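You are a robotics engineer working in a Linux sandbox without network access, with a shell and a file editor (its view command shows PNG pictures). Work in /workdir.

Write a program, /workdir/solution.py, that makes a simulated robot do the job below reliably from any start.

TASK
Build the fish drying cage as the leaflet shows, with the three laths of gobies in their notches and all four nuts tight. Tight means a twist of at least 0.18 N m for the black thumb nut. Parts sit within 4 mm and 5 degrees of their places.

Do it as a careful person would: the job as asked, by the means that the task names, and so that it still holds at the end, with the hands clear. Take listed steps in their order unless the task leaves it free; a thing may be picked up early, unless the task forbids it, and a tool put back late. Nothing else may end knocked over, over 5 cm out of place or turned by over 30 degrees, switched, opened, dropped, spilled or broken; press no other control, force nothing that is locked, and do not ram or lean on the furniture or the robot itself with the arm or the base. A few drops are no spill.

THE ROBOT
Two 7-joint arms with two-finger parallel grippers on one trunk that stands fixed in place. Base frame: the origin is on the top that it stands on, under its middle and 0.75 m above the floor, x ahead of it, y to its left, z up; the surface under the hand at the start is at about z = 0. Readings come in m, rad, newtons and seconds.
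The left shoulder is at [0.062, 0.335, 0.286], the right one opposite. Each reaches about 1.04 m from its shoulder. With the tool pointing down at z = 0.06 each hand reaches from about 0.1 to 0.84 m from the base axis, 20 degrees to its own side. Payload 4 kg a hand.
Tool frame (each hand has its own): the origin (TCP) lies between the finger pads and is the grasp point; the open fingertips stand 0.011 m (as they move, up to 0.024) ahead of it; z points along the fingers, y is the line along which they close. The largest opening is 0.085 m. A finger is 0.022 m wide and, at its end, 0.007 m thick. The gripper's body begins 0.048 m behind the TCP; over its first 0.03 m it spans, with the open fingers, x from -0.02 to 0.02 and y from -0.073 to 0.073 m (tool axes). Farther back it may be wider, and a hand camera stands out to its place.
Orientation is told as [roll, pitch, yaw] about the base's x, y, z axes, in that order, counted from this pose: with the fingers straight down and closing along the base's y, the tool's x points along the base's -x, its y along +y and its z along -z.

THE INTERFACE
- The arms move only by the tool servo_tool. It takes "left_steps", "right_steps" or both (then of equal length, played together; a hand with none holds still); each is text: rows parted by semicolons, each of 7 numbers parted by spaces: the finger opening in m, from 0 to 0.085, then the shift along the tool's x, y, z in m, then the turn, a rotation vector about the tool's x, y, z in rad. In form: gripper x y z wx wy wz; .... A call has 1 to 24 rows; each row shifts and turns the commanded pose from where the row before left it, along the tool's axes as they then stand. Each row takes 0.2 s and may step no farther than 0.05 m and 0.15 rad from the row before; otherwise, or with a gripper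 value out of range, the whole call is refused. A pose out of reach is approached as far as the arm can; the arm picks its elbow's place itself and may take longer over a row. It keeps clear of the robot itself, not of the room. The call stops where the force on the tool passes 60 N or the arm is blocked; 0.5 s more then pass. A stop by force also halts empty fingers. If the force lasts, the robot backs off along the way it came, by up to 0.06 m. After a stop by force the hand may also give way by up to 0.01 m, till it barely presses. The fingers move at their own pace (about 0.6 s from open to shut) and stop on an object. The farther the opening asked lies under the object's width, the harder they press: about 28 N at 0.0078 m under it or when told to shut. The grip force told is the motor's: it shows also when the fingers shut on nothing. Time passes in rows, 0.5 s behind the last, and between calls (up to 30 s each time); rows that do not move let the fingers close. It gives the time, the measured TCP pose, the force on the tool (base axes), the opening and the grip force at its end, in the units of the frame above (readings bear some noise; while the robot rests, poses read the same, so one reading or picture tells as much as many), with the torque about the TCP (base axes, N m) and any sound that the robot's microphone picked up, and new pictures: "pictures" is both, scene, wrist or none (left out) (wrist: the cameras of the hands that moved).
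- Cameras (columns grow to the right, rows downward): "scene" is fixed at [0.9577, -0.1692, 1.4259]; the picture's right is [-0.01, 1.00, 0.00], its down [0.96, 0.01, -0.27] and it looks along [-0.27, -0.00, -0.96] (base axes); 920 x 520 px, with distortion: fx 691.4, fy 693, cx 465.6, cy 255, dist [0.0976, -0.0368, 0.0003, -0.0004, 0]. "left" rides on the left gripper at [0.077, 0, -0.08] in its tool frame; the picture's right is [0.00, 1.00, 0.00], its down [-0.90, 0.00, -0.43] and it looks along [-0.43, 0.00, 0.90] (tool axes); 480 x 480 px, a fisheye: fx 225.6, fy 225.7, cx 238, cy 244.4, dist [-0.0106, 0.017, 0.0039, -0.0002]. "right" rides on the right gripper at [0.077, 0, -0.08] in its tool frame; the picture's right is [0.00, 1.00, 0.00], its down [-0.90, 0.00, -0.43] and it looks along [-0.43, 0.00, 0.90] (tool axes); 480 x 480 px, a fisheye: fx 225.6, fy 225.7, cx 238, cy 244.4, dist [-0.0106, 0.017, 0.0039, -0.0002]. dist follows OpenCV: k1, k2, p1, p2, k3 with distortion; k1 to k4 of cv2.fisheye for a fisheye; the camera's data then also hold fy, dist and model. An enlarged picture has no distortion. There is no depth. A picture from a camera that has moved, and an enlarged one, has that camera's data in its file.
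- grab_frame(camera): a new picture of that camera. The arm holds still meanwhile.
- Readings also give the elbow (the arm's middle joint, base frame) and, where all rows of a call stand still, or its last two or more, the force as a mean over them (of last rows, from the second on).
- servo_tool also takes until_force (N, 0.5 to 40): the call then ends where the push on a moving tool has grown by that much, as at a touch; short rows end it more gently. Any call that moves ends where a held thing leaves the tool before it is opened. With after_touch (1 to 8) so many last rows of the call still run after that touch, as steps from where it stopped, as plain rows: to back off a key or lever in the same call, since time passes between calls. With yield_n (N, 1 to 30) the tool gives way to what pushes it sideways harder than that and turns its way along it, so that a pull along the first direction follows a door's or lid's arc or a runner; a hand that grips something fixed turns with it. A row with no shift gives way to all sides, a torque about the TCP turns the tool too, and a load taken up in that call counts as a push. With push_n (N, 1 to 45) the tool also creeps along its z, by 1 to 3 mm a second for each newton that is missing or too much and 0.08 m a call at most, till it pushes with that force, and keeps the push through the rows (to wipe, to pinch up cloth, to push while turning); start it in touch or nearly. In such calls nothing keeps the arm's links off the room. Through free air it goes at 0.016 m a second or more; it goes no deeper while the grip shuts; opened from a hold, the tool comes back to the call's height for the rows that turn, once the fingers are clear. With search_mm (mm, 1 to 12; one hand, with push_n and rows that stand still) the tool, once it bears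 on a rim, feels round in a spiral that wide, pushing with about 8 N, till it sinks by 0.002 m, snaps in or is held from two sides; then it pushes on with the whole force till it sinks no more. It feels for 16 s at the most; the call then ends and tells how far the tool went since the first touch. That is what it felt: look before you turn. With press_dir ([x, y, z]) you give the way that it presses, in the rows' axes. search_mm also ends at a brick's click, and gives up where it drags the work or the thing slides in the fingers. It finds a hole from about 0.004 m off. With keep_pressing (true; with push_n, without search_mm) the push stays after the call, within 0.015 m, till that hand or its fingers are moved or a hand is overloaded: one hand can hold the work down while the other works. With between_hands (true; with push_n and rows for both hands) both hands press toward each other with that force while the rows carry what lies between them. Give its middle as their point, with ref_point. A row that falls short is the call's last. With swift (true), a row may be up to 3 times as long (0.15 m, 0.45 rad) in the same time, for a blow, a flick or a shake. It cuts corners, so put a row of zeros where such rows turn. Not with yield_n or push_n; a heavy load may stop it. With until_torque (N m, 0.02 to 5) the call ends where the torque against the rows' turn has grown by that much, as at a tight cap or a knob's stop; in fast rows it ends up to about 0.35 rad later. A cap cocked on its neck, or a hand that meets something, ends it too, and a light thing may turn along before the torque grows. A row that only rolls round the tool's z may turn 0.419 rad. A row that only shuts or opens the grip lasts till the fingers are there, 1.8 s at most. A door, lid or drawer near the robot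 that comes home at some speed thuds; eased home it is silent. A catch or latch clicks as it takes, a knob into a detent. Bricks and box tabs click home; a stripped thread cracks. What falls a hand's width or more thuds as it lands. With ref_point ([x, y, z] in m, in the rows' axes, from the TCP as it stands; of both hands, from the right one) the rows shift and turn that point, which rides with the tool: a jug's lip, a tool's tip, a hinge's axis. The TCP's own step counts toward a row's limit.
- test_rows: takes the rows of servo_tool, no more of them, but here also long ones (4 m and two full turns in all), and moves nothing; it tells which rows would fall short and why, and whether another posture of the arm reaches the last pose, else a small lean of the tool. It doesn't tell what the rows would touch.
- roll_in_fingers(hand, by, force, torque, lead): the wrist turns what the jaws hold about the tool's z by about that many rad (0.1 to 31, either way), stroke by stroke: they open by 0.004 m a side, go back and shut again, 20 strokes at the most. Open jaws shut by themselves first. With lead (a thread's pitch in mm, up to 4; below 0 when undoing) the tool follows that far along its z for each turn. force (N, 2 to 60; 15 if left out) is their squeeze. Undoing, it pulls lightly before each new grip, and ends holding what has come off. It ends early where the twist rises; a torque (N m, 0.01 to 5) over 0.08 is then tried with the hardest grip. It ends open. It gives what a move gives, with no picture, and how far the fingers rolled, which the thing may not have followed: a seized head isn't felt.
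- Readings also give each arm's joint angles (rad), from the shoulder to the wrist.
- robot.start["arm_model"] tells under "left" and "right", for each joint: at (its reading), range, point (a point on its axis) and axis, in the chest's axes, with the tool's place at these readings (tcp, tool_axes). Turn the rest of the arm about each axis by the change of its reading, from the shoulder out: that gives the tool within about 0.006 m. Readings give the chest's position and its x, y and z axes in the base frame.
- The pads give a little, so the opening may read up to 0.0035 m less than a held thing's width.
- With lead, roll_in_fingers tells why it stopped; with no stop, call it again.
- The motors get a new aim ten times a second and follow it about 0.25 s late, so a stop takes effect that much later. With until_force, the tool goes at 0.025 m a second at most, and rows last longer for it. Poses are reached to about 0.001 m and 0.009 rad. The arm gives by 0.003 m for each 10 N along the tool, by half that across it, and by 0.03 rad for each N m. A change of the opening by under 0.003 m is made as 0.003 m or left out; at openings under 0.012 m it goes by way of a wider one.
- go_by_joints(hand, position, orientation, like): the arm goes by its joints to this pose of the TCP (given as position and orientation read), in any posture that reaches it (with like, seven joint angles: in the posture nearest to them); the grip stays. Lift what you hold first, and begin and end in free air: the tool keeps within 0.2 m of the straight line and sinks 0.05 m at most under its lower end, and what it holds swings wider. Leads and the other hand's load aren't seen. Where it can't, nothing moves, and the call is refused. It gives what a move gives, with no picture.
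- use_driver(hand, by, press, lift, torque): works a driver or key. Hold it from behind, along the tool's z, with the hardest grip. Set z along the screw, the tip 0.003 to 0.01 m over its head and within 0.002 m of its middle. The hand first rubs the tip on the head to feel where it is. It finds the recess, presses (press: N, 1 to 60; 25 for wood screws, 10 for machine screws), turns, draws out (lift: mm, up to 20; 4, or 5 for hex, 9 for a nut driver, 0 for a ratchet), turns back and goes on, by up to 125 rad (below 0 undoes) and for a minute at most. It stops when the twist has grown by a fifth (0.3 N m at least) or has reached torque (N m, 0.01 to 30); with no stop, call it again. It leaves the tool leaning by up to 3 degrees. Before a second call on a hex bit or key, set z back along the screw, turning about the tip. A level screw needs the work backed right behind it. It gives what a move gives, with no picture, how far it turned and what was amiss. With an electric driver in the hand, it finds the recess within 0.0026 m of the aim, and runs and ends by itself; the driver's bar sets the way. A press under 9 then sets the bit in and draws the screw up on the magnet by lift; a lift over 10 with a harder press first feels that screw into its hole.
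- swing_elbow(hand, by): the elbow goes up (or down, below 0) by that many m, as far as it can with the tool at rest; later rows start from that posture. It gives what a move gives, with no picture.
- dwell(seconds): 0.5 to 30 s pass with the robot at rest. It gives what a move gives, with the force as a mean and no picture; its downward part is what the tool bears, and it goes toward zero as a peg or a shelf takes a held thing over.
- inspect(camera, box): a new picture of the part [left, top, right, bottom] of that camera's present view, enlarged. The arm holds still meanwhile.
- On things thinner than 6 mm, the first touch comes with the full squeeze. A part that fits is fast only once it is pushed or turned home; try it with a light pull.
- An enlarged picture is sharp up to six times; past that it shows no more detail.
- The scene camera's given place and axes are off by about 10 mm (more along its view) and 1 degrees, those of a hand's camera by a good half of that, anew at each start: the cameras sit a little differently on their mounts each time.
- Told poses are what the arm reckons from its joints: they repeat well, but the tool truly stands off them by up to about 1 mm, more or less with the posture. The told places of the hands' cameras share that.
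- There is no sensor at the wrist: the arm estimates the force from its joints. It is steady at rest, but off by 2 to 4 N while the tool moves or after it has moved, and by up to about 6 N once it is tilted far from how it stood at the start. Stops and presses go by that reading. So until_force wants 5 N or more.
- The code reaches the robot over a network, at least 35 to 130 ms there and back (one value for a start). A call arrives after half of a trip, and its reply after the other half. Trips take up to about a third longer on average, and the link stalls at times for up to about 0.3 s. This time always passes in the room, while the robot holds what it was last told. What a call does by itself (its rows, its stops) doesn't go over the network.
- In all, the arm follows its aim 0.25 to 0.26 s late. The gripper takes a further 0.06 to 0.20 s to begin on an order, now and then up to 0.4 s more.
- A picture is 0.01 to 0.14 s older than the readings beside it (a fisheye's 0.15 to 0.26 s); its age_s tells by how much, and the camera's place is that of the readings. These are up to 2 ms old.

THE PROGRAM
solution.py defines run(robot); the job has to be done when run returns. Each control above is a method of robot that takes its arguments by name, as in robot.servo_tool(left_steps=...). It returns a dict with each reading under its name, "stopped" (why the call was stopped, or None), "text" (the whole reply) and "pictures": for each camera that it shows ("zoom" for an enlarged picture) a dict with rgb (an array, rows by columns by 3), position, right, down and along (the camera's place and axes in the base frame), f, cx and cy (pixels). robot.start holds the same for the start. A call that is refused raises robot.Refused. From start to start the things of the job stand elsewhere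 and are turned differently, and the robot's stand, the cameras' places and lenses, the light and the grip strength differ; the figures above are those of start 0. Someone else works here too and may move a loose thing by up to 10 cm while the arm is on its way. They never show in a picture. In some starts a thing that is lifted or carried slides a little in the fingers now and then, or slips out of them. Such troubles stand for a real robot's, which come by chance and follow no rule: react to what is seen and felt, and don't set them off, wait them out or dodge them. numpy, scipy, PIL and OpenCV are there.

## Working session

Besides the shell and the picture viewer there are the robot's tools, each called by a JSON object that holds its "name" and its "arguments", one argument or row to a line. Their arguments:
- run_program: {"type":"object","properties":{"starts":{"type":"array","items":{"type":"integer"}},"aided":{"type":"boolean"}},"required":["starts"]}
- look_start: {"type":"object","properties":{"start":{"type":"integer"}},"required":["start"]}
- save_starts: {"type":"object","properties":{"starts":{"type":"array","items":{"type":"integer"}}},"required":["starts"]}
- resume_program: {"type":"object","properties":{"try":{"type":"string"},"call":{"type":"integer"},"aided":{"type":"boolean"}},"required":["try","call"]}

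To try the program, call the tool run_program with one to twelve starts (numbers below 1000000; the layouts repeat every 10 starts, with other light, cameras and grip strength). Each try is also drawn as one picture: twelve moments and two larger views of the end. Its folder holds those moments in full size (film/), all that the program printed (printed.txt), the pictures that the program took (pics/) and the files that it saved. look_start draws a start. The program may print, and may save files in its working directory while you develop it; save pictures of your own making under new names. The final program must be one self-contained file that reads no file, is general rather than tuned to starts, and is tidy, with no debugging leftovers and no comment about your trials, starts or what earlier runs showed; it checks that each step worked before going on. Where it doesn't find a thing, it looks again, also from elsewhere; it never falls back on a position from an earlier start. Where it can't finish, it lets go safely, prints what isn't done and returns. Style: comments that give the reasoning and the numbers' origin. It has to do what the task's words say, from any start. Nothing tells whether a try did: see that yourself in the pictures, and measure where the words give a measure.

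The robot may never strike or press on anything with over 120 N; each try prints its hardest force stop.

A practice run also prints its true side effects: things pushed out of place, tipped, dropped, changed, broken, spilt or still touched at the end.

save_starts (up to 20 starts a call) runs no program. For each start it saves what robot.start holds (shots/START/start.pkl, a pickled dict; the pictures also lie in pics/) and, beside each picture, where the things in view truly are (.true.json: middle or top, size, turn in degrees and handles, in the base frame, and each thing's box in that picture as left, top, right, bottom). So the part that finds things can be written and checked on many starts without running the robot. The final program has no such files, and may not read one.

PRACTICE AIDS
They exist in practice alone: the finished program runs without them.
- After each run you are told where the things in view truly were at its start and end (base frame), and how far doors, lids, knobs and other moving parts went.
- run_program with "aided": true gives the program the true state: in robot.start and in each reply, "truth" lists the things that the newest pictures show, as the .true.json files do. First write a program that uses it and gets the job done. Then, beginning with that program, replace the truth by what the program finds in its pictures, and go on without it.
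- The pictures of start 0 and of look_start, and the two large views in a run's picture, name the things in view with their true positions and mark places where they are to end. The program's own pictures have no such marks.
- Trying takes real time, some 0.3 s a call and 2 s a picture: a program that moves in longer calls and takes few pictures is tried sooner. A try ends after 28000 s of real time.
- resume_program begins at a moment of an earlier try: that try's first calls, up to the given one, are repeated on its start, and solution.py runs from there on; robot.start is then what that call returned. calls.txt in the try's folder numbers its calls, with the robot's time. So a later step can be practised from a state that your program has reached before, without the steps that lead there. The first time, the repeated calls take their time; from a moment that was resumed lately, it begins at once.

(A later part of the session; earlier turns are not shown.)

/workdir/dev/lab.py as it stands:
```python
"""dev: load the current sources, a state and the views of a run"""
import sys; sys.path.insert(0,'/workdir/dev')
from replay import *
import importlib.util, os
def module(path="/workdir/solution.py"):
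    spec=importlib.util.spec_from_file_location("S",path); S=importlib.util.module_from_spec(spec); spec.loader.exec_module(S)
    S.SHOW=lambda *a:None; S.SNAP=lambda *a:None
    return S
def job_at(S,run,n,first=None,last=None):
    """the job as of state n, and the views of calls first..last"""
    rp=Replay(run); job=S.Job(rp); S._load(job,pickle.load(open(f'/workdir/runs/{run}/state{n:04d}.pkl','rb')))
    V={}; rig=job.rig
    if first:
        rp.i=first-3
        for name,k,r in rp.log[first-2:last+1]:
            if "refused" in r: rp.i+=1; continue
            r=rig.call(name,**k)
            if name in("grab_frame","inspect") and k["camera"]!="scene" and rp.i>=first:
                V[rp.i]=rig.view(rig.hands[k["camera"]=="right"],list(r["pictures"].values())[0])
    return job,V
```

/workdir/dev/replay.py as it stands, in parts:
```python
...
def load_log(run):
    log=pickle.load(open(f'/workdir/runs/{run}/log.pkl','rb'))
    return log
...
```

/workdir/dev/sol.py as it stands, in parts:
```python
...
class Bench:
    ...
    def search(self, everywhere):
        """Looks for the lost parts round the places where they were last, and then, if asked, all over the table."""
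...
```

```bash
cd /workdir/dev; cat > nuts.py <<'EOF'
# at each nut peck: believed offset from the seat, true offset from the rod (post middle), height
from lab import *
import re,glob
for f in sorted(glob.glob('/workdir/runs/'+sys.argv[1]+'*/notes.txt')):
    run=f.split('/')[-2]; log=load_log(run); kind=None
    ends=[x for r in log[-60:] for x in (r[2].get('truth') or []) if 'nut' in x['name'] and x['centre'][2]>0.17]
    for l in open(f):
        m=re.search(r'#(\d+) pick (.*?) (left|right)',l)
        if m:
            kind=m.group(2); hand=m.group(3)
            if kind=='nut': print('\n',run[9:],m.group(1),hand[0],end=': ')
        m=re.search(r'#(\d+) +peck (\w+) \[(.*?)\]',l)
        if m and kind=='nut':
            i=int(m.group(1)); b=np.array(re.findall(r'-?[\d.]+',m.group(3)),float); p=np.array(log[i][2][hand+'_position']); T=log[i+1][2].get('truth') or []
            n=[x for x in T if 'nut' in x['name'] and np.linalg.norm(np.array(x['centre'])-p)<0.04]
            posts=[x for j in range(i-8,i+3) for x in log[j][2].get('truth') or [] if 'post' in x['name'] and np.linalg.norm((np.array(x['centre'])-p)[:2])<0.02]
            if n and posts: d=(np.array(n[0]['centre'])-posts[-1]['centre'])*1e3; print('(%.1f %.1f z%.0f|%.0f)'%(d[0],d[1],n[0]['centre'][2]*1e3-194,b[2]),end=' ')
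            else: print('(? %.0f)'%b[2],end=' ')
EOF
python3 nuts.py 020_start[246] | cut -c1-260; python3 -c "
from replay import *
l=load_log('020_start49'); print([x for x in l[630][2]['truth'] if 'nut' in x['name'] or 'base' in x['name']][:2])"
```

```text
 24 631 r: (0.0 1.0 z-2|-3) (1.0 0.0 z-1|-2) (2.0 1.0 z0|-1) (0.0 1.0 z-6|-7) 
 24 697 r: (0.0 -1.0 z-7|-7) 
 24 744 r: 
 24 806 r: (0.0 -1.0 z-8|-8) 
 24 845 r: (1.0 1.0 z-2|-3) (2.0 1.0 z-1|-2) (3.0 0.0 z-1|-2) (1.0 2.0 z-1|-2) (1.0 0.0 z-2|-3) (2.0 2.0 z0|-1) (1.0 0.0 z-8|-9) 
 28 662 r: (1.0 1.0 z0|-1) (1.0 0.0 z-1|-2) (1.0 1.0 z-1|-2) (0.0 1.0 z-1|-2) (1.0 0.0 z-7|-8) 
 28 746 r: (0.0 1.0 z-7|-8) 
 28 786 r: (1.0 1.0 z-1|-3) (0.0 0.0 z-6|-8) 
 28 842 r: (1.0 2.0 z-1|-2) (2.0 2.0 z-1|-2) (2.0 3.0 z0|-1) (0.0 2.0 z-1|-2) (1.0 1.0 z-7|-8) 
 40 682 r: (1.0 0.0 z-5|-8) 
 40 723 r: (0.0 0.0 z-7|-8) 
 40 763 r: (0.0 1.0 z-7|-8) 
 40 799 r: (1.0 1.0 z-2|-3) (0.0 1.0 z-8|-9) 
 49 620 r: (1.0 -1.0 z-1|-3) (1.0 -1.0 z-2|-3) (3.0 -1.0 z0|-2) (0.0 1.0 z-1|-3) (1.0 -1.0 z-1|-3) (2.0 1.0 z0|-2) (0.0 -1.0 z-6|-8) 
 49 733 r: (1.0 -1.0 z-1|-2) (1.0 0.0 z-2|-3) (3.0 0.0 z0|-1) (0.0 -1.0 z-7|-8) 
 49 806 r: (1.0 0.0 z-1|-1) (1.0 -1.0 z-1|-2) (2.0 -1.0 z0|-0) (0.0 0.0 z-1|-2) (1.0 -1.0 z-1|-2) (0.0 0.0 z-1|-1) (0.0 -1.0 z-2|-2) (3.0 -1.0 z0|-0) (1.0 2.0 z0|-1) (0.0 -1.0 z-8|-9) 
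 49 940 r: (0.0 -1.0 z-7|-8) 
 63 750 r: (1.0 0.0 z-1|-2) (0.0 0.0 z-1|-2) (1.0 0.0 z-1|-2) (0.0 0.0 z-1|-2) (0.0 -1.0 z-8|-9) 
 63 833 r: (0.0 0.0 z-7|-8) 
 63 872 r: (0.0 1.0 z-1|-2) (-1.0 0.0 z-7|-8) 
 63 919 r: (0.0 1.0 z-2|-3) (0.0 2.0 z-1|-2) (1.0 2.0 z-1|-2) (0.0 0.0 z-7|-8) 
 64 639 r: (2.0 0.0 z0|-2) (1.0 1.0 z-1|-2) (3.0 0.0 z0|-1) (1.0 0.0 z-1|-2) (1.0 -2.0 z0|-1) (1.0 2.0 z-1|-2) (0.0 1.0 z-6|-7) 
 64 753 r: (1.0 0.0 z-2|-3) (1.0 0.0 z-6|-8) 
 64 801 r: (1.0 0.0 z-1|-2) (1.0 2.0 z-1|-2) (3.0 2.0 z0|-1) (0.0 2.0 z-1|-2) (1.0 0.0 z-1|-2) (1.0 2.0 z-1|-2) (0.0 0.0 z-8|-9) 
 64 913 r: (1.0 1.0 z-1|-2) (0.0 1.0 z-2|-3) (3.0 1.0 z0|-1) (-1.0 1.0 z-7|-8) 
[{'name': 'black thumb nut', 'centre': [0.409, -0.074, 0.241], 'size': [0.028, 0.028, 0.016], 'yaw': 135.0, 'tilt': 0, 'foot_top_z': [0.233, 0.249]}, {'name': 'black thumb nut', 'centre': [0.67, -0.21, 0.016], 'size': [0.028, 0.028, 0.016], 'yaw': 90.0, 'tilt': 0, 'foot_top_z': [0.008, 0.024]}]
```

```bash
cd /workdir; ls; wc -l src/*.py; cat build.sh; ls dev; ls runs | tail -30
```

```text
build.sh
dev
pics
runs
shots
solution.py
src
start0
    82 src/10_head.py
   256 src/20_shapes.py
   229 src/30_vision.py
   186 src/40_search.py
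   235 src/45_stray.py
   227 src/50_arms.py
   206 src/60_bench.py
   267 src/70_plan.py
   179 src/75_hands.py
   361 src/80_job.py
  2228 total
#!/bin/bash
# usage: build.sh [dev/experiment.py]   (no argument: the clean program)
cd /workdir
cat src/*.py > dev/sol.py
if [ -n "$1" ]; then cat src/*.py dev/hook.py "$@" > solution.py; else cat src/*.py | grep -v '# DEBUG$' > solution.py; fi
python3 -c "import ast;ast.parse(open('/workdir/solution.py').read())" && wc -l solution.py
after.py
base0.py
cam.py
cases.py
dims.json
drops.py
ed.py
exp_drop.py
exp_job.py
exp_nut.py
exp_slip.py
exp_survey.py
finds.py
g0.py
holds.py
hook.py
joints.py
k.py
kin.py
lab.py
m2.py
m3.py
m4.py
m5.py
m6.py
m7.py
m8.py
m9.py
measure.py
mont.py
nuts.py
outs.py
replay.py
show_drop.py
slide.py
slides.py
sol.py
stat.py
summ.py
t1.py
t10.py
t11.py
t12.py
t13.py
t14.py
t15.py
t16.py
t17.py
t18.py
t19.py
t2.py
t3.py
t4.py
t5.py
t6.py
t7.py
t8.py
t9.py
truth.py
018_start78
018_start79
018_start80
018_start81
018_start82
018_start83
019_start84
019_start85
019_start86
019_start88
019_start89
019_start90
019_start91
019_start92
019_start93
019_start94
019_start95
019_start99
020_start24
020_start28
020_start31
020_start32
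020_start40
020_start49
020_start52
020_start63
020_start64
020_start81
020_start90
020_start99
```

```bash
cd /workdir; cat src/10_head.py src/20_shapes.py
```

```text
"""Builds the fish drying cage with two arms, guided by the hand cameras."""
import functools
import heapq
import itertools

import cv2
import numpy as np
from scipy.ndimage import gaussian_filter1d, maximum_filter, maximum_filter1d
from scipy.optimize import linear_sum_assignment
from scipy.spatial.transform import Rotation

MM = 1e-3
PI = np.pi
np.set_printoptions(precision=1, suppress=True, linewidth=200)  # DEBUG
NOTES = []  # DEBUG
def note(*a): NOTES.append(" ".join(str(x) for x in a))  # DEBUG


# ---------------------------------------------------------------- rigid motions (4 x 4 matrices)

def frame(position=(0, 0, 0), axes=None):
    T = np.eye(4)
    T[:3, 3] = position
    if axes is not None:
        T[:3, :3] = axes
    return T


def shift(x=0.0, y=0.0, z=0.0):
    return frame((x, y, z))


def turn(x=0.0, y=0.0, z=0.0):
    return frame(axes=Rotation.from_rotvec([x, y, z]).as_matrix())


def twist(v):
    """A shift (first three numbers) and a rotation vector (last three) as one motion."""
    return shift(*v[:3]) @ turn(*v[3:])


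def motions(shifts, turns):
    """Many motions at once, from their shifts and rotation vectors."""
    T = np.tile(np.eye(4), (len(turns), 1, 1))
    T[:, :3, :3], T[:, :3, 3] = Rotation.from_rotvec(turns).as_matrix(), shifts
    return T


def untwist(T):
    return np.r_[T[:3, 3], Rotation.from_matrix(T[:3, :3]).as_rotvec()]


def inverse(T):
    return frame(-T[:3, :3].T @ T[:3, 3], T[:3, :3].T)


def apply(T, points):
    return np.asarray(points) @ T[:3, :3].T + T[:3, 3]


def unit(v):
    return v / (np.linalg.norm(v, axis=-1, keepdims=True) + 1e-12)


def wrap(angle):
    return (angle + PI) % (2 * PI) - PI


def heading(T):
    """The direction of a frame's x axis seen from above."""
    return np.arctan2(T[1, 0], T[0, 0])


DOWN = turn(y=PI)  # the tool's axes at orientation [0, 0, 0]: fingers straight down


def looking_down(x, y, z, yaw):
    return shift(x, y, z) @ turn(z=yaw) @ DOWN


def raised(T, height):
    return shift(z=height) @ T


# ---------------------------------------------------------------- the kit's parts
# Sizes are in mm, measured by triangulation in enlarged pictures of the parts. A part's origin is the
# middle of the face that it rests on, its x runs along its length and its z points up.

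class Shape:
    """Edges that a picture can show (sampled every mm), and boxes that hide or block what is behind them."""

    def __init__(self):
        self.boxes, self.rows = [], []

    def edge(self, points, tangent, face_a, face_b, radius):
        """An edge between two faces (given by their outward normals), rounded with a radius."""
        count = len(points)
        columns = [np.broadcast_to(v, (count, 3)) for v in (points, tangent, face_a, face_b)]
        self.rows.append(np.c_[(*columns, np.full(count, radius), np.full(count, len(self.rows)), np.arange(count))])

    def line(self, start, end, face_a, face_b, radius):
        length = np.linalg.norm(end - start)
        along = np.arange(0.8 + radius, length - 0.8 - radius, 1.0)[:, None]
        self.edge(start + along * (end - start) / length, (end - start) / length, face_a, face_b, radius)

    def ring(self, centre, diameter, hole=False, radius=0.0, up=1):
        angle = np.linspace(0, 2 * PI, max(20, int(PI * diameter)), endpoint=False)
        out = np.c_[np.cos(angle), np.sin(angle), 0 * angle]
        self.edge(centre + out * diameter / 2, np.cross([0, 0, 1], out), [0, 0, up], -out if hole else out, radius)

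    def rod(self, x, y, low, high, diameter):
        """A round bar has no faces: it is an edge rounded with its own radius, once for each flank."""
        for way in (1, -1):
            self.edge([(x, y, z) for z in np.arange(low, high)], [0, 0, way], [0, 0, 0], [0, 0, 0], diameter / 2)

    def prism(self, outline, low, high, radius=0.4, axes=(0, 1, 2), hole=False, foot=True):
        """An outline (anticlockwise, in the first two of the axes) drawn out along the third axis."""
        def point(a, b, c):
            return np.array([a, b, c], float)[np.argsort(axes)]

        corners = np.array(outline, float)
        sides = unit(np.roll(corners, -1, 0) - corners)
        sign = -1 if hole else 1
        normals = [point(sign * s[1], -sign * s[0], 0) for s in sides]
        for i, (a, b) in enumerate(zip(corners, np.roll(corners, -1, 0))):
            self.line(point(*a, high), point(*b, high), point(0, 0, 1), normals[i], radius)
            if foot:
                self.line(point(*a, low), point(*b, low), point(0, 0, -1), normals[i], radius)
            if sign * (sides[i - 1, 0] * sides[i, 1] - sides[i - 1, 1] * sides[i, 0]) > 0:
                self.line(point(*a, low), point(*a, high), normals[i - 1], normals[i], radius)

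    def box(self, a, b):
        self.boxes.append([np.minimum(a, b), np.maximum(a, b)])

    def block(self, length, width, low, high, radius=0.4, foot=True):
        x, y = length / 2, width / 2
        self.box((-x, -y, low), (x, y, high))
        self.prism([(-x, -y), (x, -y), (x, y), (-x, y)], low, high, radius, foot=foot)

    def finish(self):
        table = np.vstack(self.rows) if self.rows else np.zeros((0, 15))
        self.points, self.radius = table[:, 0:3] * MM, table[:, 12] * MM
        self.tangent, self.face_a, self.face_b = table[:, 3:6], table[:, 6:9], table[:, 9:12]
        self.edge_id, self.rank = table[:, 13].astype(int), table[:, 14].astype(int)
        self.boxes = np.array(self.boxes, float) * MM
        low, high = self.boxes[:, 0].min(0), self.boxes[:, 1].max(0)
        self.corners = np.array(list(itertools.product(*zip(low, high))))
        self.middle, self.reach = (low + high) / 2, np.linalg.norm(high - low) / 2
        return self


CORNERS = [(100, 65), (-100, 65), (-100, -65), (100, -65)]  # the rods, from the base's middle
BOARD, ROD_TIP = 20, 158  # the base's thickness, and how far the rods stand above it
TRAY = 144, 88, 10  # the drip tray in the middle of the base: length, width and the height of its rim
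POST_HEIGHT, PANEL_HEIGHT, ROOF_THICKNESS, NUT_HEIGHT = 135, 133, 8, 16
NOTCHES, NOTCH_WIDTH, NOTCH_DEPTH = (55, 0, -55), 10.6, 9
FISH = (-44.5, -16.2, 16.2, 44.5)  # where they hang along a lath
RACK_HEIGHT = 107  # the laths' rack above the mat


def base_shape():
    """Its origin is the middle of the board's top, which the cage stands on."""
    s = Shape()
    s.block(244, 174, -BOARD, 0, radius=1.5)
    x, y = TRAY[0] / 2, TRAY[1] / 2
    for way in (1, -1):
        s.box((-x, way * (y - 4), 0), (x, way * y, TRAY[2]))
        s.box((way * (x - 4), -y, 0), (way * x, y, TRAY[2]))
    for x, y in CORNERS:
        # Near the board the steel mirrors the wood and shows no edge.
        s.rod(x, y, 25, ROD_TIP - 3, 6)
        s.ring((x, y, ROD_TIP), 6, radius=0.7)
        s.box((x - 2.2, y - 2.2, 0), (x + 2.2, y + 2.2, ROD_TIP))
    return s.finish()


def post_shape():
    """24 mm square with a 7.4 mm bore; the grooves, 7.4 mm wide and 6 mm deep, face +x and +y."""
    s = Shape()
    a, g, d, h = 12, 3.7, 6, POST_HEIGHT
    s.prism([(-a, -a), (a, -a), (a, -g), (d, -g), (d, g), (a, g), (a, a), (g, a), (g, d), (-g, d), (-g, a), (-a, a)], 0, h)
    s.ring((0, 0, h), 7.4, hole=True)
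    s.ring((0, 0, 0), 7.4, hole=True, up=-1)
    for low, high in (((-a, -a), (d, d)), ((d, -a), (a, -g)), ((-a, d), (-g, a)), ((g, g), (a, a))):
        s.box((*low, 0), (*high, h))
    return s.finish()


def panel_shape(length, notches):
    """A frame of 16 mm bars, 6 mm thick; a long panel's top bar is higher by the depth of its notches."""
    s = Shape()
    a, h, bar, t = length / 2, PANEL_HEIGHT, 16, 3
    floor = h - NOTCH_DEPTH if notches else h
    steps = [a] + [x + way * NOTCH_WIDTH / 2 for x in notches for way in (1, -1)] + [-a]
    top = [(a, h)]
    for right, left in zip(steps[1:-1:2], steps[2:-1:2]):
        top += [(right, h), (right, floor), (left, floor), (left, h)]
    s.prism([(-a, 0), (a, 0), *top, (-a, h)], -t, t, axes=(0, 2, 1))
    s.prism([(bar - a, bar), (a - bar, bar), (a - bar, floor - bar), (bar - a, floor - bar)], -t, t, axes=(0, 2, 1), hole=True)
    for right, left in zip(steps[::2], steps[1::2]):
        s.box((left, -t, floor - bar), (right, t, h))
    for low, high in (((-a, floor - bar), (a, floor)), ((-a, 0), (a, bar)), ((-a, 0), (bar - a, floor)), ((a - bar, 0), (a, floor))):
        s.box((low[0], -t, low[1]), (high[0], t, high[1]))
    s.box((-a, -0.5, 0), (a, 0.5, floor))  # the gauze: edges behind it are not trusted
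    return s.finish()


def lath_shape(with_fish=False):
    """An 8 mm square bar; a shorter one under it fits between the long panels and carries four fish."""
    s = Shape()
    s.prism([(-60, -7), (60, -7), (60, 0), (73.8, 0), (73.8, 8), (-73.8, 8), (-73.8, 0), (-60, 0)], -4, 4, axes=(0, 2, 1))
    s.box((-74, -4, 0), (74, 4, 8))
    s.box((-60, -4, -7), (60, 4, 0))
    for x in FISH:
        for half, depth, low, high in ((5, 9, -38, -14), (3, 11, -70, -38), (1, 7, -97, -70)):  # head, fins and tail
            depth = 1 if with_fish else depth
            s.box((x - half, -depth, low), (x + half, depth, high))
        for way in (1, -1) if with_fish else ():
            flank = np.array([(x + way * half, 0, z) for half, z in ((4.9, -13), (6.2, -24), (5.6, -38), (1.8, -81))])
            for start, end in zip(flank, flank[1:]):
                s.line(start, end, (0, 1, 0), (0, -1, 0), 0)
    return s.finish()


def roof_shape():
    s = Shape()
    s.block(244, 174, 0, ROOF_THICKNESS, radius=0.1)
    s.block(69, 15.6, ROOF_THICKNESS, 33, radius=2.5, foot=False)
    for x, y in CORNERS:
        s.ring((x, y, ROOF_THICKNESS), 9, hole=True)
    return s.finish()


def nut_shape():
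    """A knurled head, 28 mm over its ribs, on a hub that goes down."""
    s = Shape()
    s.ring((0, 0, NUT_HEIGHT), 27.6, radius=1.2)
    s.ring((0, 0, 4.5), 27.6, radius=0.6, up=-1)
    s.ring((0, 0, 0), 16.8, radius=0.3, up=-1)
    for z, up in ((NUT_HEIGHT, 1), (0, -1)):
        s.ring((0, 0, z), 6.6, hole=True, up=up)
    for x, y in ((13, 4.5), (11.4, 7.6), (9.7, 9.7), (7.6, 11.4), (4.5, 13)):
        s.box((-x, -y, 4.5), (x, y, NUT_HEIGHT))
        s.box((-0.6 * x, -0.6 * y, 0), (0.6 * x, 0.6 * y, 5.5))
    return s.finish()


def holder_shape(kind):
    """What a waiting part rests on, roughly and in that part's frame: a peg, a stand or the laths' rack."""
    s = Shape()
    if kind == "post":
        s.box((-3.5, -3.5, 0), (3.5, 3.5, 22))
    elif kind == "lath":
        for x, y in itertools.product((-66, 66), (-58, 58)):
            s.box((x - 5, 0, -8), (x + 5, 1.1 * y, 0))
            s.box((x - 5, y - 5, -RACK_HEIGHT), (x + 5, y + 5, 0))
    else:
        for x, y in itertools.product((-35, 35), (-9.5, 9.5)):
            s.box((x - 7, y - 5, 0), (x + 7, y + 5, 30))
    return s.finish()


def fingertip(opening):
    """How far the tips stand ahead of the TCP: they swing on 57 mm links, from 11 mm (open) to 24 mm."""
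    return min(24 * MM, np.sqrt(0.057 ** 2 - (opening / 2 - 4.8 * MM) ** 2) - 31.8 * MM)


@functools.cache
def gripper_shape(opening, with_camera=False):
    """The hand in its tool frame. Only the wide-open pads get edges: there they always stand alike."""
    s = Shape()
    d, tip = opening / 2 / MM, fingertip(opening) / MM
    for way in (1, -1):
        s.box((-11.5, way * (d - 0.3), tip - 38), (11.5, way * (d + 7.5), tip + 0.5))
        s.box((-8, way * (d + 7), tip - 38), (8, way * (d + 12), tip - 5))
        s.box((-20, way * max(d - 7, 1), tip - 60), (20, way * (d + 33), tip - 36))
        s.box((-20, way * max(d / 2 - 6, 1), -85), (20, way * (d / 2 + 50), tip - 50))
        if d > 42:
            # The pad's face is 22 by 37.3 mm with 5 mm corners; a pale strip runs 1.4 to 6.5 mm behind it.
            x, y, z = np.eye(3)
            s.line(-11 * x + way * d * y - 26 * z, -11 * x + way * d * y + 6 * z, -x, -way * y, 0)
            s.line(-6 * x + way * d * y + 11 * z, 6 * x + way * d * y + 11 * z, z, -way * y, 0)
            s.line(11 * x + way * (d + 1.4) * y - 26 * z, 11 * x + way * (d + 1.4) * y + 5 * z, x, x, 0)
            s.line(11 * x + way * (d + 6.5) * y - 26 * z, 11 * x + way * (d + 6.5) * y + 5 * z, x, x, 0)
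            s.line(11 * x + way * (d + 1.4) * y - 26.3 * z, 11 * x + way * (d + 6.5) * y - 26.3 * z, x, x, 0)
    s.box((-22, -40, -80), (22, 40, -47))
    s.box((-55, -55, -320), (55, 55, -80))
    if with_camera:
        s.box((20, -25, -110), (100, 25, -60))
    return s.finish()


SHAPES = {"base": base_shape(), "post": post_shape(), "short panel": panel_shape(116, ()),
          "long panel": panel_shape(186, NOTCHES), "lath": lath_shape(), "roof": roof_shape(),
          "nut": nut_shape()}
# The fish's flanks are good to a millimetre only, but they tell how a fallen lath has rolled about its bar.
FALLEN = dict(SHAPES, lath=lath_shape(with_fish=True))


def about_middle(kind, *rotation):
    return shift(*SHAPES[kind].middle) @ turn(*rotation) @ shift(*-SHAPES[kind].middle)


# The half turns that stand a part on its head and leave it the same.
FLIPS = {"post": about_middle("post", PI / np.sqrt(2), PI / np.sqrt(2)), "short panel": about_middle("short panel", PI)}


class Body:
    """A thing with a pose in its parent's frame: a hand or the base, or (None) the robot's base frame."""

    def __init__(self, kind, pose, parent=None, shape=None):
        self.kind, self.pose, self.parent = kind, pose, parent
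        self.shape = shape or SHAPES.get(kind)

    def chain(self, view=None):
        """The frames from the robot's base to this one; with a view, the hands as they stood for it."""
        link = view.hands.get(self, self) if view else self
        return (self.parent.chain(view) if self.parent else []) + [link]

    def place(self, view=None):
        T = np.eye(4)
        for link in self.chain(view):
            T = T @ link.pose
        return T

    def attach(self, parent):
        T = self.place()
        self.parent, self.pose = parent, inverse(parent.place()) @ T if parent else T


class Part(Body):
    """A part of the kit. While it is lost, its pose only tells where to begin to look for it."""

    lost = strayed = False

    def lose(self):
        self.attach(None)
        self.lost = self.strayed = True
```

```bash
cd /workdir; cat src/50_arms.py src/60_bench.py
```

```text
# ---------------------------------------------------------------- arms

# Elbow up, forearm and upper arm in one upright plane, the wrist's roll in the middle of its range. With the
# fingers down that is at a yaw of 180 degrees, with the camera on the far side.
POSTURE = np.array([0, 0.5, 0, 1.4, 0, 1.3, 0])
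WIDE = 0.085
EMPTY_CLEARANCE = 0.25  # the TCP's height at which empty fingers pass over everything
LOOKOUT = 0.33  # the TCP's height for looking round, also with a part in the hand


class Trouble(Exception):
    """A step did not work out."""


class Hand(Body):
    """A gripper: its measured pose, the pose it was last sent to, its camera and its arm's kinematics."""

    def __init__(self, name, start):
        super().__init__("hand", np.eye(4), shape=gripper_shape(WIDE))
        self.name, self.side, self.grip = name, 1 if name == "left" else -1, WIDE
        self.load = None  # the Hold of what it carries
        model, chest = start["arm_model"][name], frame(start["chest position"], np.array(start["chest axes"]).T)
        self.zero, self.limits = np.array(model["at"]), np.array(model["range"])
        self.pivots, self.axes = apply(chest, model["point"]), unit(np.array(model["axis"]) @ chest[:3, :3].T)
        self.tool_at_zero = chest @ frame(model["tcp"], np.array(model["tool_axes"]).T)
        self.shoulder = self.pivots[1]
        self.update(start)
        self.aim = self.pose
        # The camera's told place differs from the task sheet's only where that exceeds one reading's noise.
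        off = untwist(inverse(self.pose @ MOUNT) @ camera_frame(start["pictures"][name]))
        self.told = MOUNT @ twist(off * (np.abs(off) > np.array([2, 2, 1, 8, 8, 8]) * MM))
        self.camera = Body("camera", self.told, self)

    def update(self, reply):
        def reading(key):
            return np.array(reply[f"{self.name}_{key}"], float)

        self.pose = frame(reading("position"), Rotation.from_euler("xyz", reading("orientation")).as_matrix()) @ DOWN
        self.force, self.moment, self.joints = reading("force"), reading("moment"), reading("joint angles")
        self.opening, self.squeeze = float(reading("opening")), float(reading("gripper_force"))
        self.shape = gripper_shape(self.opening)

    def bearing(self, pose):
        """The direction from the shoulder to a pose, seen from above."""
        return np.arctan2(*(pose[:2, 3] - self.shoulder[:2])[::-1])

    def forward(self, joints):
        """The tool's pose at these joint angles, and a point on each joint's axis with its direction."""
        T, points, axes = np.eye(4), [], []
        for pivot, axis, angle in zip(self.pivots, self.axes, joints - self.zero):
            points.append(apply(T, pivot))
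            axes.append(T[:3, :3] @ axis)
            T = T @ shift(*pivot) @ turn(*(axis * angle)) @ shift(*-pivot)
        return T @ self.tool_at_zero, np.array(points), np.array(axes)

    def posture_for(self, target, any_roll=False):
        """Joint angles near POSTURE that put the tool at a pose, or None if it is out of reach."""
        q = POSTURE.copy()
        bearing = self.bearing(target)
        q[0], q[6] = -self.side * bearing, -self.side * wrap(heading(target) - bearing)
        # The elbow keeps 0.3 rad from straight, where the arm could no longer correct outward.
        margin = np.array([0.1, 0.1, 0.1, 0.1, 0.1, 0.06, -PI if any_roll else 0.35])
        low, high = self.limits[:, 0] + margin + (0, 0, 0, 0.17, 0, 0, 0), self.limits[:, 1] - margin
        for _ in range(40):
            T, points, axes = self.forward(q)
            miss = np.r_[target[:3, 3] - T[:3, 3], 0.3 * Rotation.from_matrix(target[:3, :3] @ T[:3, :3].T).as_rotvec()]
            if np.linalg.norm(miss) < 0.5 * MM:
                return q
            J = np.c_[np.cross(axes, T[:3, 3] - points), 0.3 * axes].T
            step = J.T @ np.linalg.solve(J @ J.T + 2e-4 * np.eye(6), miss)
            q = np.clip(q + step * min(1, 0.4 / np.abs(step).max()), low, high)
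        return None

    def within_reach(self, target):
        """The pose, with the fingers leaning outward, and then drawn inward, as little as the arm needs to get there."""
        out = unit(target[:2, 3] - self.shoulder[:2])
        for lean, back in [(lean, 0) for lean in (0, 0.1, 0.2, 0.3, 0.45)] + [(0.3, back) for back in (0.04, 0.08, 0.12, 0.2)]:
            pose = shift(*-back * out) @ frame(target[:3, 3], turn(lean * out[1], -lean * out[0])[:3, :3] @ target[:3, :3])
            if self.posture_for(pose, any_roll=True) is not None:
                return pose
        return target

    def poses_along(self, targets, stride):
        """The pose after each row on straight lines through the targets, easing in and out of every leg."""
        poses, here = [], self.aim
        for target in targets:
            yaws = [0, 0]
            if np.linalg.norm(untwist(inverse(here) @ target)[3:]) > 0.6:
                # A large turn is counted so that the wrist never rolls through the end of its range.
                wound = -self.side * self.joints[6] / 2 if np.allclose(here[:3, :3], self.aim[:3, :3], atol=0.3) else 0
                yaws = [self.bearing(T) + near + wrap(heading(T) - self.bearing(T) - near) for T, near in ((here, wound), (target, 0))]
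            leans = [turn(z=-yaw) @ frame(axes=T[:3, :3]) for yaw, T in zip(yaws, (here, target))]
            lean = untwist(inverse(leans[0]) @ leans[1])[3:]
            way = target[:3, 3] - here[:3, 3]
            rows = max(np.linalg.norm(way) / stride, (abs(yaws[1] - yaws[0]) + np.linalg.norm(lean)) / 0.145, 1e-3)
            speed = np.ones(int(np.ceil(rows))) if rows <= 2 else np.r_[0.5, np.ones(int(np.ceil(rows)) - 1), 0.5]
            for s in np.cumsum(speed) / speed.sum():
                poses.append(shift(*(here[:3, 3] + s * way)) @ turn(z=yaws[0] + s * (yaws[1] - yaws[0])) @ leans[0] @ turn(*(s * lean)))
            here = target
        return poses

    def steps(self, poses):
        """servo_tool's text for these poses; the last of them becomes the aim."""
        rows = []
        for pose in poses:
            rows.append(" ".join(f"{v:.6f}" for v in (self.grip, *untwist(inverse(self.aim) @ pose))))
            self.aim = pose
        return "; ".join(rows)


class Rig:
    """The robot's calls, with the hands' state kept up to date."""

    def __init__(self, robot):
        self.robot = robot
        self.hands = [Hand(name, robot.start) for name in ("left", "right")]
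        self.lenses = {hand: robot.start["pictures"][hand.name] for hand in self.hands}
        self.standing = {}

    def count(self):  # DEBUG
        return "#%d" % self.robot.__dict__.get("i", len(self.robot.log) - 1)  # DEBUG

    def other(self, hand):
        return self.hands[hand is self.hands[0]]

    def call(self, control, **arguments):
        try:
            reply = getattr(self.robot, control)(**arguments)
        except self.robot.Refused as refusal:
            raise Trouble(f"{control} was refused: {refusal}") from refusal
        for hand in self.hands:
            if f"{hand.name}_position" in reply:
                hand.update(reply)
                self.standing.pop(hand, None)
        return reply

    def check(self, stopped):
        """Any stop but the touch that was asked for is trouble, and so is a hand that has lost its load."""
        for hand in self.hands:
            if hand.load and not hand.load.grasp.fits(hand.opening):
                part, hand.grip, hand.load = hand.load.part, hand.load.grasp.opening, None
                part.lose()
                raise Trouble(f"the {part.kind} slipped out of the {hand.name} hand")
        if stopped and "as much as was asked" not in stopped:
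            raise Trouble(stopped)

    def play(self, paths, **options):
        """Runs the hands through their poses together. Returns whether they met the touch that was asked for."""
        count = max(map(len, paths.values()))
        for first in range(0, count, 24):
            steps = {f"{hand.name}_steps": hand.steps((poses + poses[-1:] * count)[first:min(first + 24, count)])
                     for hand, poses in paths.items()}
            reply = self.call("servo_tool", **steps, **options)
            stopped = reply["stopped"] or "out of reach" in reply["text"] and "a pose is out of reach"
            for hand in paths if stopped else ():
                hand.aim = hand.pose
            self.check(stopped)
            if stopped:
                return True
        return False

    def move(self, hand, *targets, stride=0.045, rest=0, **options):
        """Straight lines through the targets; rest adds rows in which the arm comes to a standstill."""
        poses = hand.poses_along(targets, stride)
        return self.play({hand: poses + poses[-1:] * rest}, **options)

    def travel(self, hand, target, height=EMPTY_CLEARANCE, rest=2):
        """Up to a safe height, across, and down."""
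        up, over = (hand.within_reach(raised(T, max(height - T[2, 3], 0))) for T in (hand.aim, target))
        if abs(hand.joints[2]) > 0.9:  # left to itself the elbow sinks sideways, toward the things on the table
            self.move(hand, up)
            self.check(self.call("swing_elbow", hand=hand.name, by=0.3)["stopped"])
            note("   elbow", hand.joints * 100)  # DEBUG
        self.move(hand, up, over, target, rest=rest)

    def park(self, hand):
        pose = looking_down(0.42, hand.side * 0.58, LOOKOUT + 0.07 * bool(hand.load), PI)
        if np.linalg.norm(hand.aim[:3, 3] - pose[:3, 3]) > 0.01:
            self.travel(hand, pose, pose[2, 3] if hand.load else EMPTY_CLEARANCE, rest=0)

    def take_posture(self, hand, pose):
        """Goes by the joints, for turns that the wrist cannot follow in a straight line. Only for high up."""
        R, like = pose @ DOWN, hand.posture_for(pose)
        like = POSTURE if like is None else like
        yaw = np.arctan2(R[1, 0], R[0, 0])
        R = turn(z=-yaw) @ R
        orientation = [float(a) for a in (np.arctan2(-R[1, 2], R[1, 1]), np.arctan2(-R[2, 0], R[0, 0]), yaw)]
        try:
            reply = self.call("go_by_joints", hand=hand.name, position=pose[:3, 3].tolist(), orientation=orientation, like=like.tolist())
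        except Trouble:  # it found no way; rows can trace the curve that turning all joints evenly would give
            self.move(hand, *[hand.forward(joints)[0] for joints in np.linspace(hand.joints, like, 12)[1:-1]], pose, rest=2)
            return
        hand.aim = hand.pose if reply["stopped"] else pose
        self.check(reply["stopped"])

    def set_grip(self, hand, opening):
        hand.grip = opening
        self.play({hand: [hand.aim]})
        self.play({hand: [hand.aim]})

    def view(self, hand, picture):
        # Joint readings come in steps of 0.1 degree; the camera's told place gives the tool's pose more finely.
        for each in self.hands:
            self.standing.setdefault(each, Body("hand", each.pose, shape=each.shape))
        hand.pose = self.standing[hand].pose = camera_frame(picture) @ inverse(hand.told)
        return View(picture, hand.camera, dict(self.standing))

    def look(self, hand):
        return self.view(hand, self.call("grab_frame", camera=hand.name)["pictures"][hand.name])

    def zoom(self, hand, points, margin=6 * MM):
        """An enlarged picture of these points with a margin round them; None if they are out of sight."""
        whole = View(self.lenses[hand], hand.camera, {})
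        points = np.atleast_2d(points)
        pixels = whole.project(points)
        pixels = pixels[whole.inside(pixels, 0)]
        if not len(pixels):
            return None
        low, high = pixels.min(0), pixels.max(0)
        distance = np.linalg.norm(points - whole.eye()[:3, 3], axis=1).min()
        half = np.clip((high - low).max() / 2 + whole.focal[0] * margin / distance, 35, 100)
        size = whole.rgb.shape[0]
        middle = np.clip((low + high) / 2, half, size - half)
        box = [int(v) for v in np.r_[middle - half, middle + half]]
        return self.view(hand, self.call("inspect", camera=hand.name, box=box)["pictures"]["zoom"])


# ---------------------------------------------------------------- what stands where

KIT = {"base": 1, "roof": 1, "long panel": 2, "lath": 3, "short panel": 2, "post": 4, "nut": 4}  # largest first
WORK_AREA = ((0.25, -0.72), (0.82, 0.72))  # all that the two hands can reach with the fingers down
MAT = 8 * MM  # the kit's mat above the table; the base's measured height corrects it
# Where a hand looks from (x, y to its own side, quarter turns). Turning the camera between pictures lets
# its tilt on the mount be told from the parts' places. The second round is for what the first one misses.
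ROUNDS = (((0.56, 0.46, 0), (0.44, 0.40, 1), (0.47, 0.22, -1), (0.56, 0.13, 0)),
          ((0.62, 0.52, 1), (0.38, 0.55, 0), (0.60, 0.30, -1), (0.42, 0.13, 0)))


class Bench:
    """The kit's parts as they were last seen."""

    def __init__(self, rig):
        self.rig, self.kit, self.holders, self.base, self.mat = rig, [], [], None, MAT

    @property
    def parts(self):
        return [part for part in self.kit if not part.lost]

    def bodies(self):
        return self.rig.hands + self.parts

    def of_kind(self, kind):
        return [part for part in self.parts if part.kind == kind]

    def resting(self, kind):
        return shift(z=self.mat + {"base": BOARD, "lath": RACK_HEIGHT}.get(kind, 0) * MM)

    def clearance(self, part):
        """The height for an upright part's origin at which it passes over everything, the roof's handle included."""
        return self.base.pose[2, 3] + (ROD_TIP + 25) * MM - part.shape.corners[:, 2].min()

    def obstacles(self, part):
        """What a hand has to keep clear of when it takes a part: the other parts, their holders and the ground."""
        room = Shape()
        lowest = apply(part.place(), part.shape.boxes.reshape(-1, 3))[:, 2].min()
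        room.box((-500, -1500, -100), (1500, 1500, np.clip(lowest, self.mat - MAT, self.mat) / MM))
        # The leaflet leans on its easel between the robot and the mat's left half, 260 mm high at the back.
        for front, height in ((220, 280), (320, 140)):
            room.box((-500, self.base.pose[1, 3] / MM - 20, 0), (front, 1500, height))
        return [Body("room", np.eye(4), shape=room.finish())] + [other for other in self.parts + self.holders if other is not part]

    def free_spot(self, hand, part):
        """The tool's pose that stands the part in its hand on the emptiest spot nearby."""
        spots = np.array(list(itertools.product(np.arange(0.42, 0.63, 0.05), hand.side * np.arange(0, 0.51, 0.05))))
        others = [other for other in self.parts + self.holders if other is not part]
        room = np.min([np.linalg.norm(spots - other.place()[:2, 3], axis=1) - other.shape.reach for other in others], axis=0)
        here = apply(part.place(), part.shape.corners)
        return shift(*spots[room.argmax()] - here[:, :2].mean(0), -here[:, 2].min()) @ hand.pose

    def survey(self):
        """Calibrates the hand cameras and finds the whole kit."""
        rig, views = self.rig, []
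        rig.play({hand: hand.poses_along([raised(hand.aim, 0.36 - hand.aim[2, 3])], 0.045) for hand in rig.hands})
        for hand in rig.hands:
            rig.take_posture(hand, looking_down(0.52, hand.side * 0.33, 0.36, PI))
        for stations in ROUNDS:
            for pair in zip(stations, stations[::-1]):  # the hands go the same way, so they stay far apart
                poses = [looking_down(x, hand.side * y, LOOKOUT, PI + hand.side * k * PI / 2) for hand, (x, y, k) in zip(rig.hands, pair)]
                rig.play({hand: hand.poses_along([pose], 0.045) + [pose] * 2 for hand, pose in zip(rig.hands, poses)})
                views += [rig.look(hand) for hand in rig.hands]
            if stations is ROUNDS[0]:
                views += [view for hand in rig.hands for view in self.see_fingers(hand, views)]
            whole = [view for view in views if view.fisheye is not None]
            for kind, count in KIT.items():
                missing = count - len(self.of_kind(kind))
                if missing:
                    self.kit += find(whole, kind, self.resting(kind), WORK_AREA, missing, self.bodies())
                if kind in ("roof", "nut"):  # after the two boards, and after all parts
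                    self.calibrate(views)
            if len(self.kit) == sum(KIT.values()):
                break
        if not self.base:
            raise Trouble("the base is not to be seen")
        self.add_holders()
        for kind, count in KIT.items():
            for _ in range(count - len(self.of_kind(kind))):
                self.kit.append(Part(kind, self.base.pose))
                self.kit[-1].lose()

    def add_holders(self):
        """The pegs, stands and rack are where the parts first stood; the rack is under the middle lath."""
        laths = self.of_kind("lath")
        laths = sorted(laths, key=lambda lath: sum(np.linalg.norm(lath.pose[:3, 3] - other.pose[:3, 3]) for other in laths))
        for part in laths[:1] + self.of_kind("post") + self.of_kind("short panel") + self.of_kind("long panel"):
            self.holders.append(Body("holder", shift(*part.pose[:3, 3]) @ turn(z=heading(part.pose)), shape=holder_shape(part.kind)))

    def see_fingers(self, hand, views):
        """Finds a camera's place on its hand from the open fingers; the task sheet gives it to about 6 mm."""
        own = [view for view in views if view.camera is hand.camera]
        sweep(own, [hand], hand.camera, (18, 18, 22, 0, 0, 0), [], step=1.3)
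        fit(own, [hand], {hand.camera: (6, 6, 6, 12, 12, 12)}, [], (1.5, 1, 0.7, 0.5))
        pads = [[(x, way * (WIDE / 2 + 3 * MM), z) for x in (-0.011, 0.011) for z in (-0.026, 0.011)] for way in (1, -1)]
        close = [self.rig.zoom(hand, apply(hand.pose, pad)) for pad in pads]
        fit(own + close, [hand], {hand.camera: (6, 6, 6, 12, 12, 12)}, [], (0.7, 0.5, 0.3))
        return close

    def calibrate(self, views):
        """Fits the cameras' mounts and all parts together; the arms' own reckoning may be off a little, too."""
        freedom = {part: play_of(part, 3, 30, 3 if part.kind in ("base", "lath") else 1, 2) for part in self.parts}
        freedom.update({hand.camera: (1, 1, 1, 10, 10, 10) for hand in self.rig.hands})
        freedom.update({view.stance: (0.3, 0.3, 0.3, 1, 1, 1) for view in views})
        fit(views, self.bodies(), freedom, self.bodies(), (1.5, 1, 0.7, 0.5, 0.3))
        for self.base in self.of_kind("base"):
            self.mat = self.base.pose[2, 3] - BOARD * MM

    def look_round(self, centre, margin):
        """Whole and enlarged pictures of a spot from five sides, taken by the nearer hand unless a load is in its view."""
        rig, views = self.rig, []
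        hand = min(rig.hands, key=lambda hand: np.linalg.norm(centre[:2] - hand.shoulder[:2]) + 0.3 * bool(hand.load))
        rig.park(rig.other(hand))
        height = LOOKOUT + 0.07 if hand.load else EMPTY_CLEARANCE + 0.02
        hand.grip = hand.grip if hand.load else WIDE
        # The hand circles where the arm is neither folded nor stretched, with the camera on the outside.
        out = centre[:2] - hand.shoulder[:2]
        middle = hand.shoulder[:2] + unit(out) * np.clip(np.linalg.norm(out), 0.42, 0.58)
        # No two sides of a pentagon are parallel, so every line is seen with parallax by some pair.
        for yaw in hand.bearing(shift(*centre)) + PI + 2 * PI * np.arange(-2, 3) / 5:
            rig.travel(hand, hand.within_reach(looking_down(*middle, height, yaw) @ shift(0.04)), height)
            views += [rig.look(hand), rig.zoom(hand, centre, margin)]
        return self.steadied([view for view in views if view])

    def steadied(self, views):
        """With the wrist wound far, the told pose is off by up to 1 mm and 7 mrad; the known parts correct that."""
        fit(views, self.parts, {view.stance: (1, 1, 1, 4, 4, 4) for view in views}, self.bodies(), (1.5, 1, 0.7, 0.5))
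        return views

    def locate_cage(self, views, cage, slide, lift=0.0):
        """Fits the base with all that stands on it, known to within slide (mm); returns how well it then agrees."""
        sweep(views, cage, self.base, (slide, slide, 0, 0, 0, 5 * slide), self.bodies(), step=max(0.7, slide / 6))
        fit(views, cage, {self.base: (1, 1, lift, 0, 0, 3)}, self.bodies(), (0.7, 0.5, 0.3))
        shares, counts = np.array([agreement(views, body, self.bodies()) for body in cage]).T
        note("   base %.2f" % (shares @ counts / max(counts.sum(), 1)), self.base.pose[:3, 3] * 1e3, round(heading(self.base.pose) * 1e3))  # DEBUG
        return shares @ counts / max(counts.sum(), 1)

    def find_cage(self, cage):
        """Looks round the cage, which may have been bumped or moved, and returns the pictures."""
        before = self.base.pose
        views = self.look_round(before[:3, 3], 0.16)
        if self.locate_cage(views, cage, 8) > 0.55:
            return views
        whole, area = [view for view in views if view.fisheye is not None], (before[:2, 3] - 0.15, before[:2, 3] + 0.15)
        for kind, height in (("base", 0), ("roof", POST_HEIGHT * MM)):
            for pose in proposals(whole, kind, shift(z=before[2, 3] + height), area, 3, self.rig.hands):
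                # The board looks the same after half a turn; it will have been turned by less.
                spin = wrap(2 * (heading(pose) - heading(before))) / 2
                self.base.pose = shift(*pose[:2, 3], before[2, 3]) @ turn(z=heading(before) + spin)
                if self.locate_cage(views, cage, 8) > 0.55:
                    return views
        self.base.pose = before
        raise Trouble("the base is not to be seen")

    def review(self, views, centre):
        """What falls may push other loose parts aside or knock them over."""
        for part in self.parts:
            if part.parent is None and part is not self.base and np.linalg.norm(apply(part.pose, part.shape.middle) - centre) < 0.25:
                share, count = agreement(views, part, self.bodies())
                if count > 60 and share < FOUND:
                    _, pose = best_fit(views, part.kind, [part.pose] + leanings(part), [body for body in self.bodies() if body is not part])
                    part.pose = part.pose if pose is None else pose
                    note("   review", part.kind, "%.2f -> %.2f" % (share, agreement(views, part, self.bodies())[0]))  # DEBUG
                    if agreement(views, part, self.bodies())[0] < 0.5:
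                        part.lose()

    def settle(self, part):
        """Heights are seen to about 3 mm only; a part that comes so near the table, the mat or a board rests on it."""
        levels = self.mat + np.array([-MAT / MM, 0, ROOF_THICKNESS, BOARD, BOARD + POST_HEIGHT + ROOF_THICKNESS]) * MM
        gap = min(apply(part.pose, part.shape.points)[:, 2].min() - levels, key=abs)
        if abs(gap) < 3 * MM and part.kind != "lath":  # a lath rests on its fish
            part.pose = raised(part.pose, -gap)

    def identify(self, views, centre):
        """Takes a close look at what these pictures show of the lost parts; returns whether that found one."""
        lost = {part.kind: part for part in self.kit if part.lost}
        guesses = [(*find_stray(views, centre, kind, self.bodies(), [part.pose]), part) for kind, part in lost.items()]
        for share, pose, part in sorted(guesses, key=lambda guess: -guess[0]):
            note(self.rig.count(), "guess", part.kind, "%.2f" % share, pose is not None and pose[:3, 3] * 1e3)  # DEBUG
            if share > SURE:
                middle = apply(pose, part.shape.middle)
                close = self.look_round(middle, part.shape.reach + 0.01)
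                share, pose = find_stray(close, middle, part.kind, self.bodies(), [pose])
                note(self.rig.count(), "close", part.kind, "%.2f" % share, pose is not None and (apply(pose, part.shape.middle) * 1e3, round(np.degrees(np.arccos(np.clip(pose[2, 2], -1, 1))))))  # DEBUG
                if share > FOUND:
                    part.pose, part.lost = pose @ FLIPS[part.kind] if part.kind in FLIPS and pose[2, 2] < 0 else pose, False
                    self.settle(part)
                    SHOW(self, close[1::2], [part], "found")  # DEBUG
                    return True
        return False

    def search(self, everywhere):
        """Looks for the lost parts round the places where they were last, and then, if asked, all over the table."""
        places = [apply(part.pose, part.shape.middle)[:2] for part in self.kit if part.lost]
        if places and everywhere:
            grid = np.array(list(itertools.product((0.42, 0.62), np.arange(-0.6, 0.61, 0.24))))
            places += list(grid[np.argsort(np.linalg.norm(grid - places[0], axis=1))])
        for place in places:
            if any(part.lost for part in self.kit):
                centre = np.r_[place, 0.04]
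                views = self.look_round(centre, 0.18)
                self.review(views, centre)
                while self.identify(views, centre):
                    pass
```

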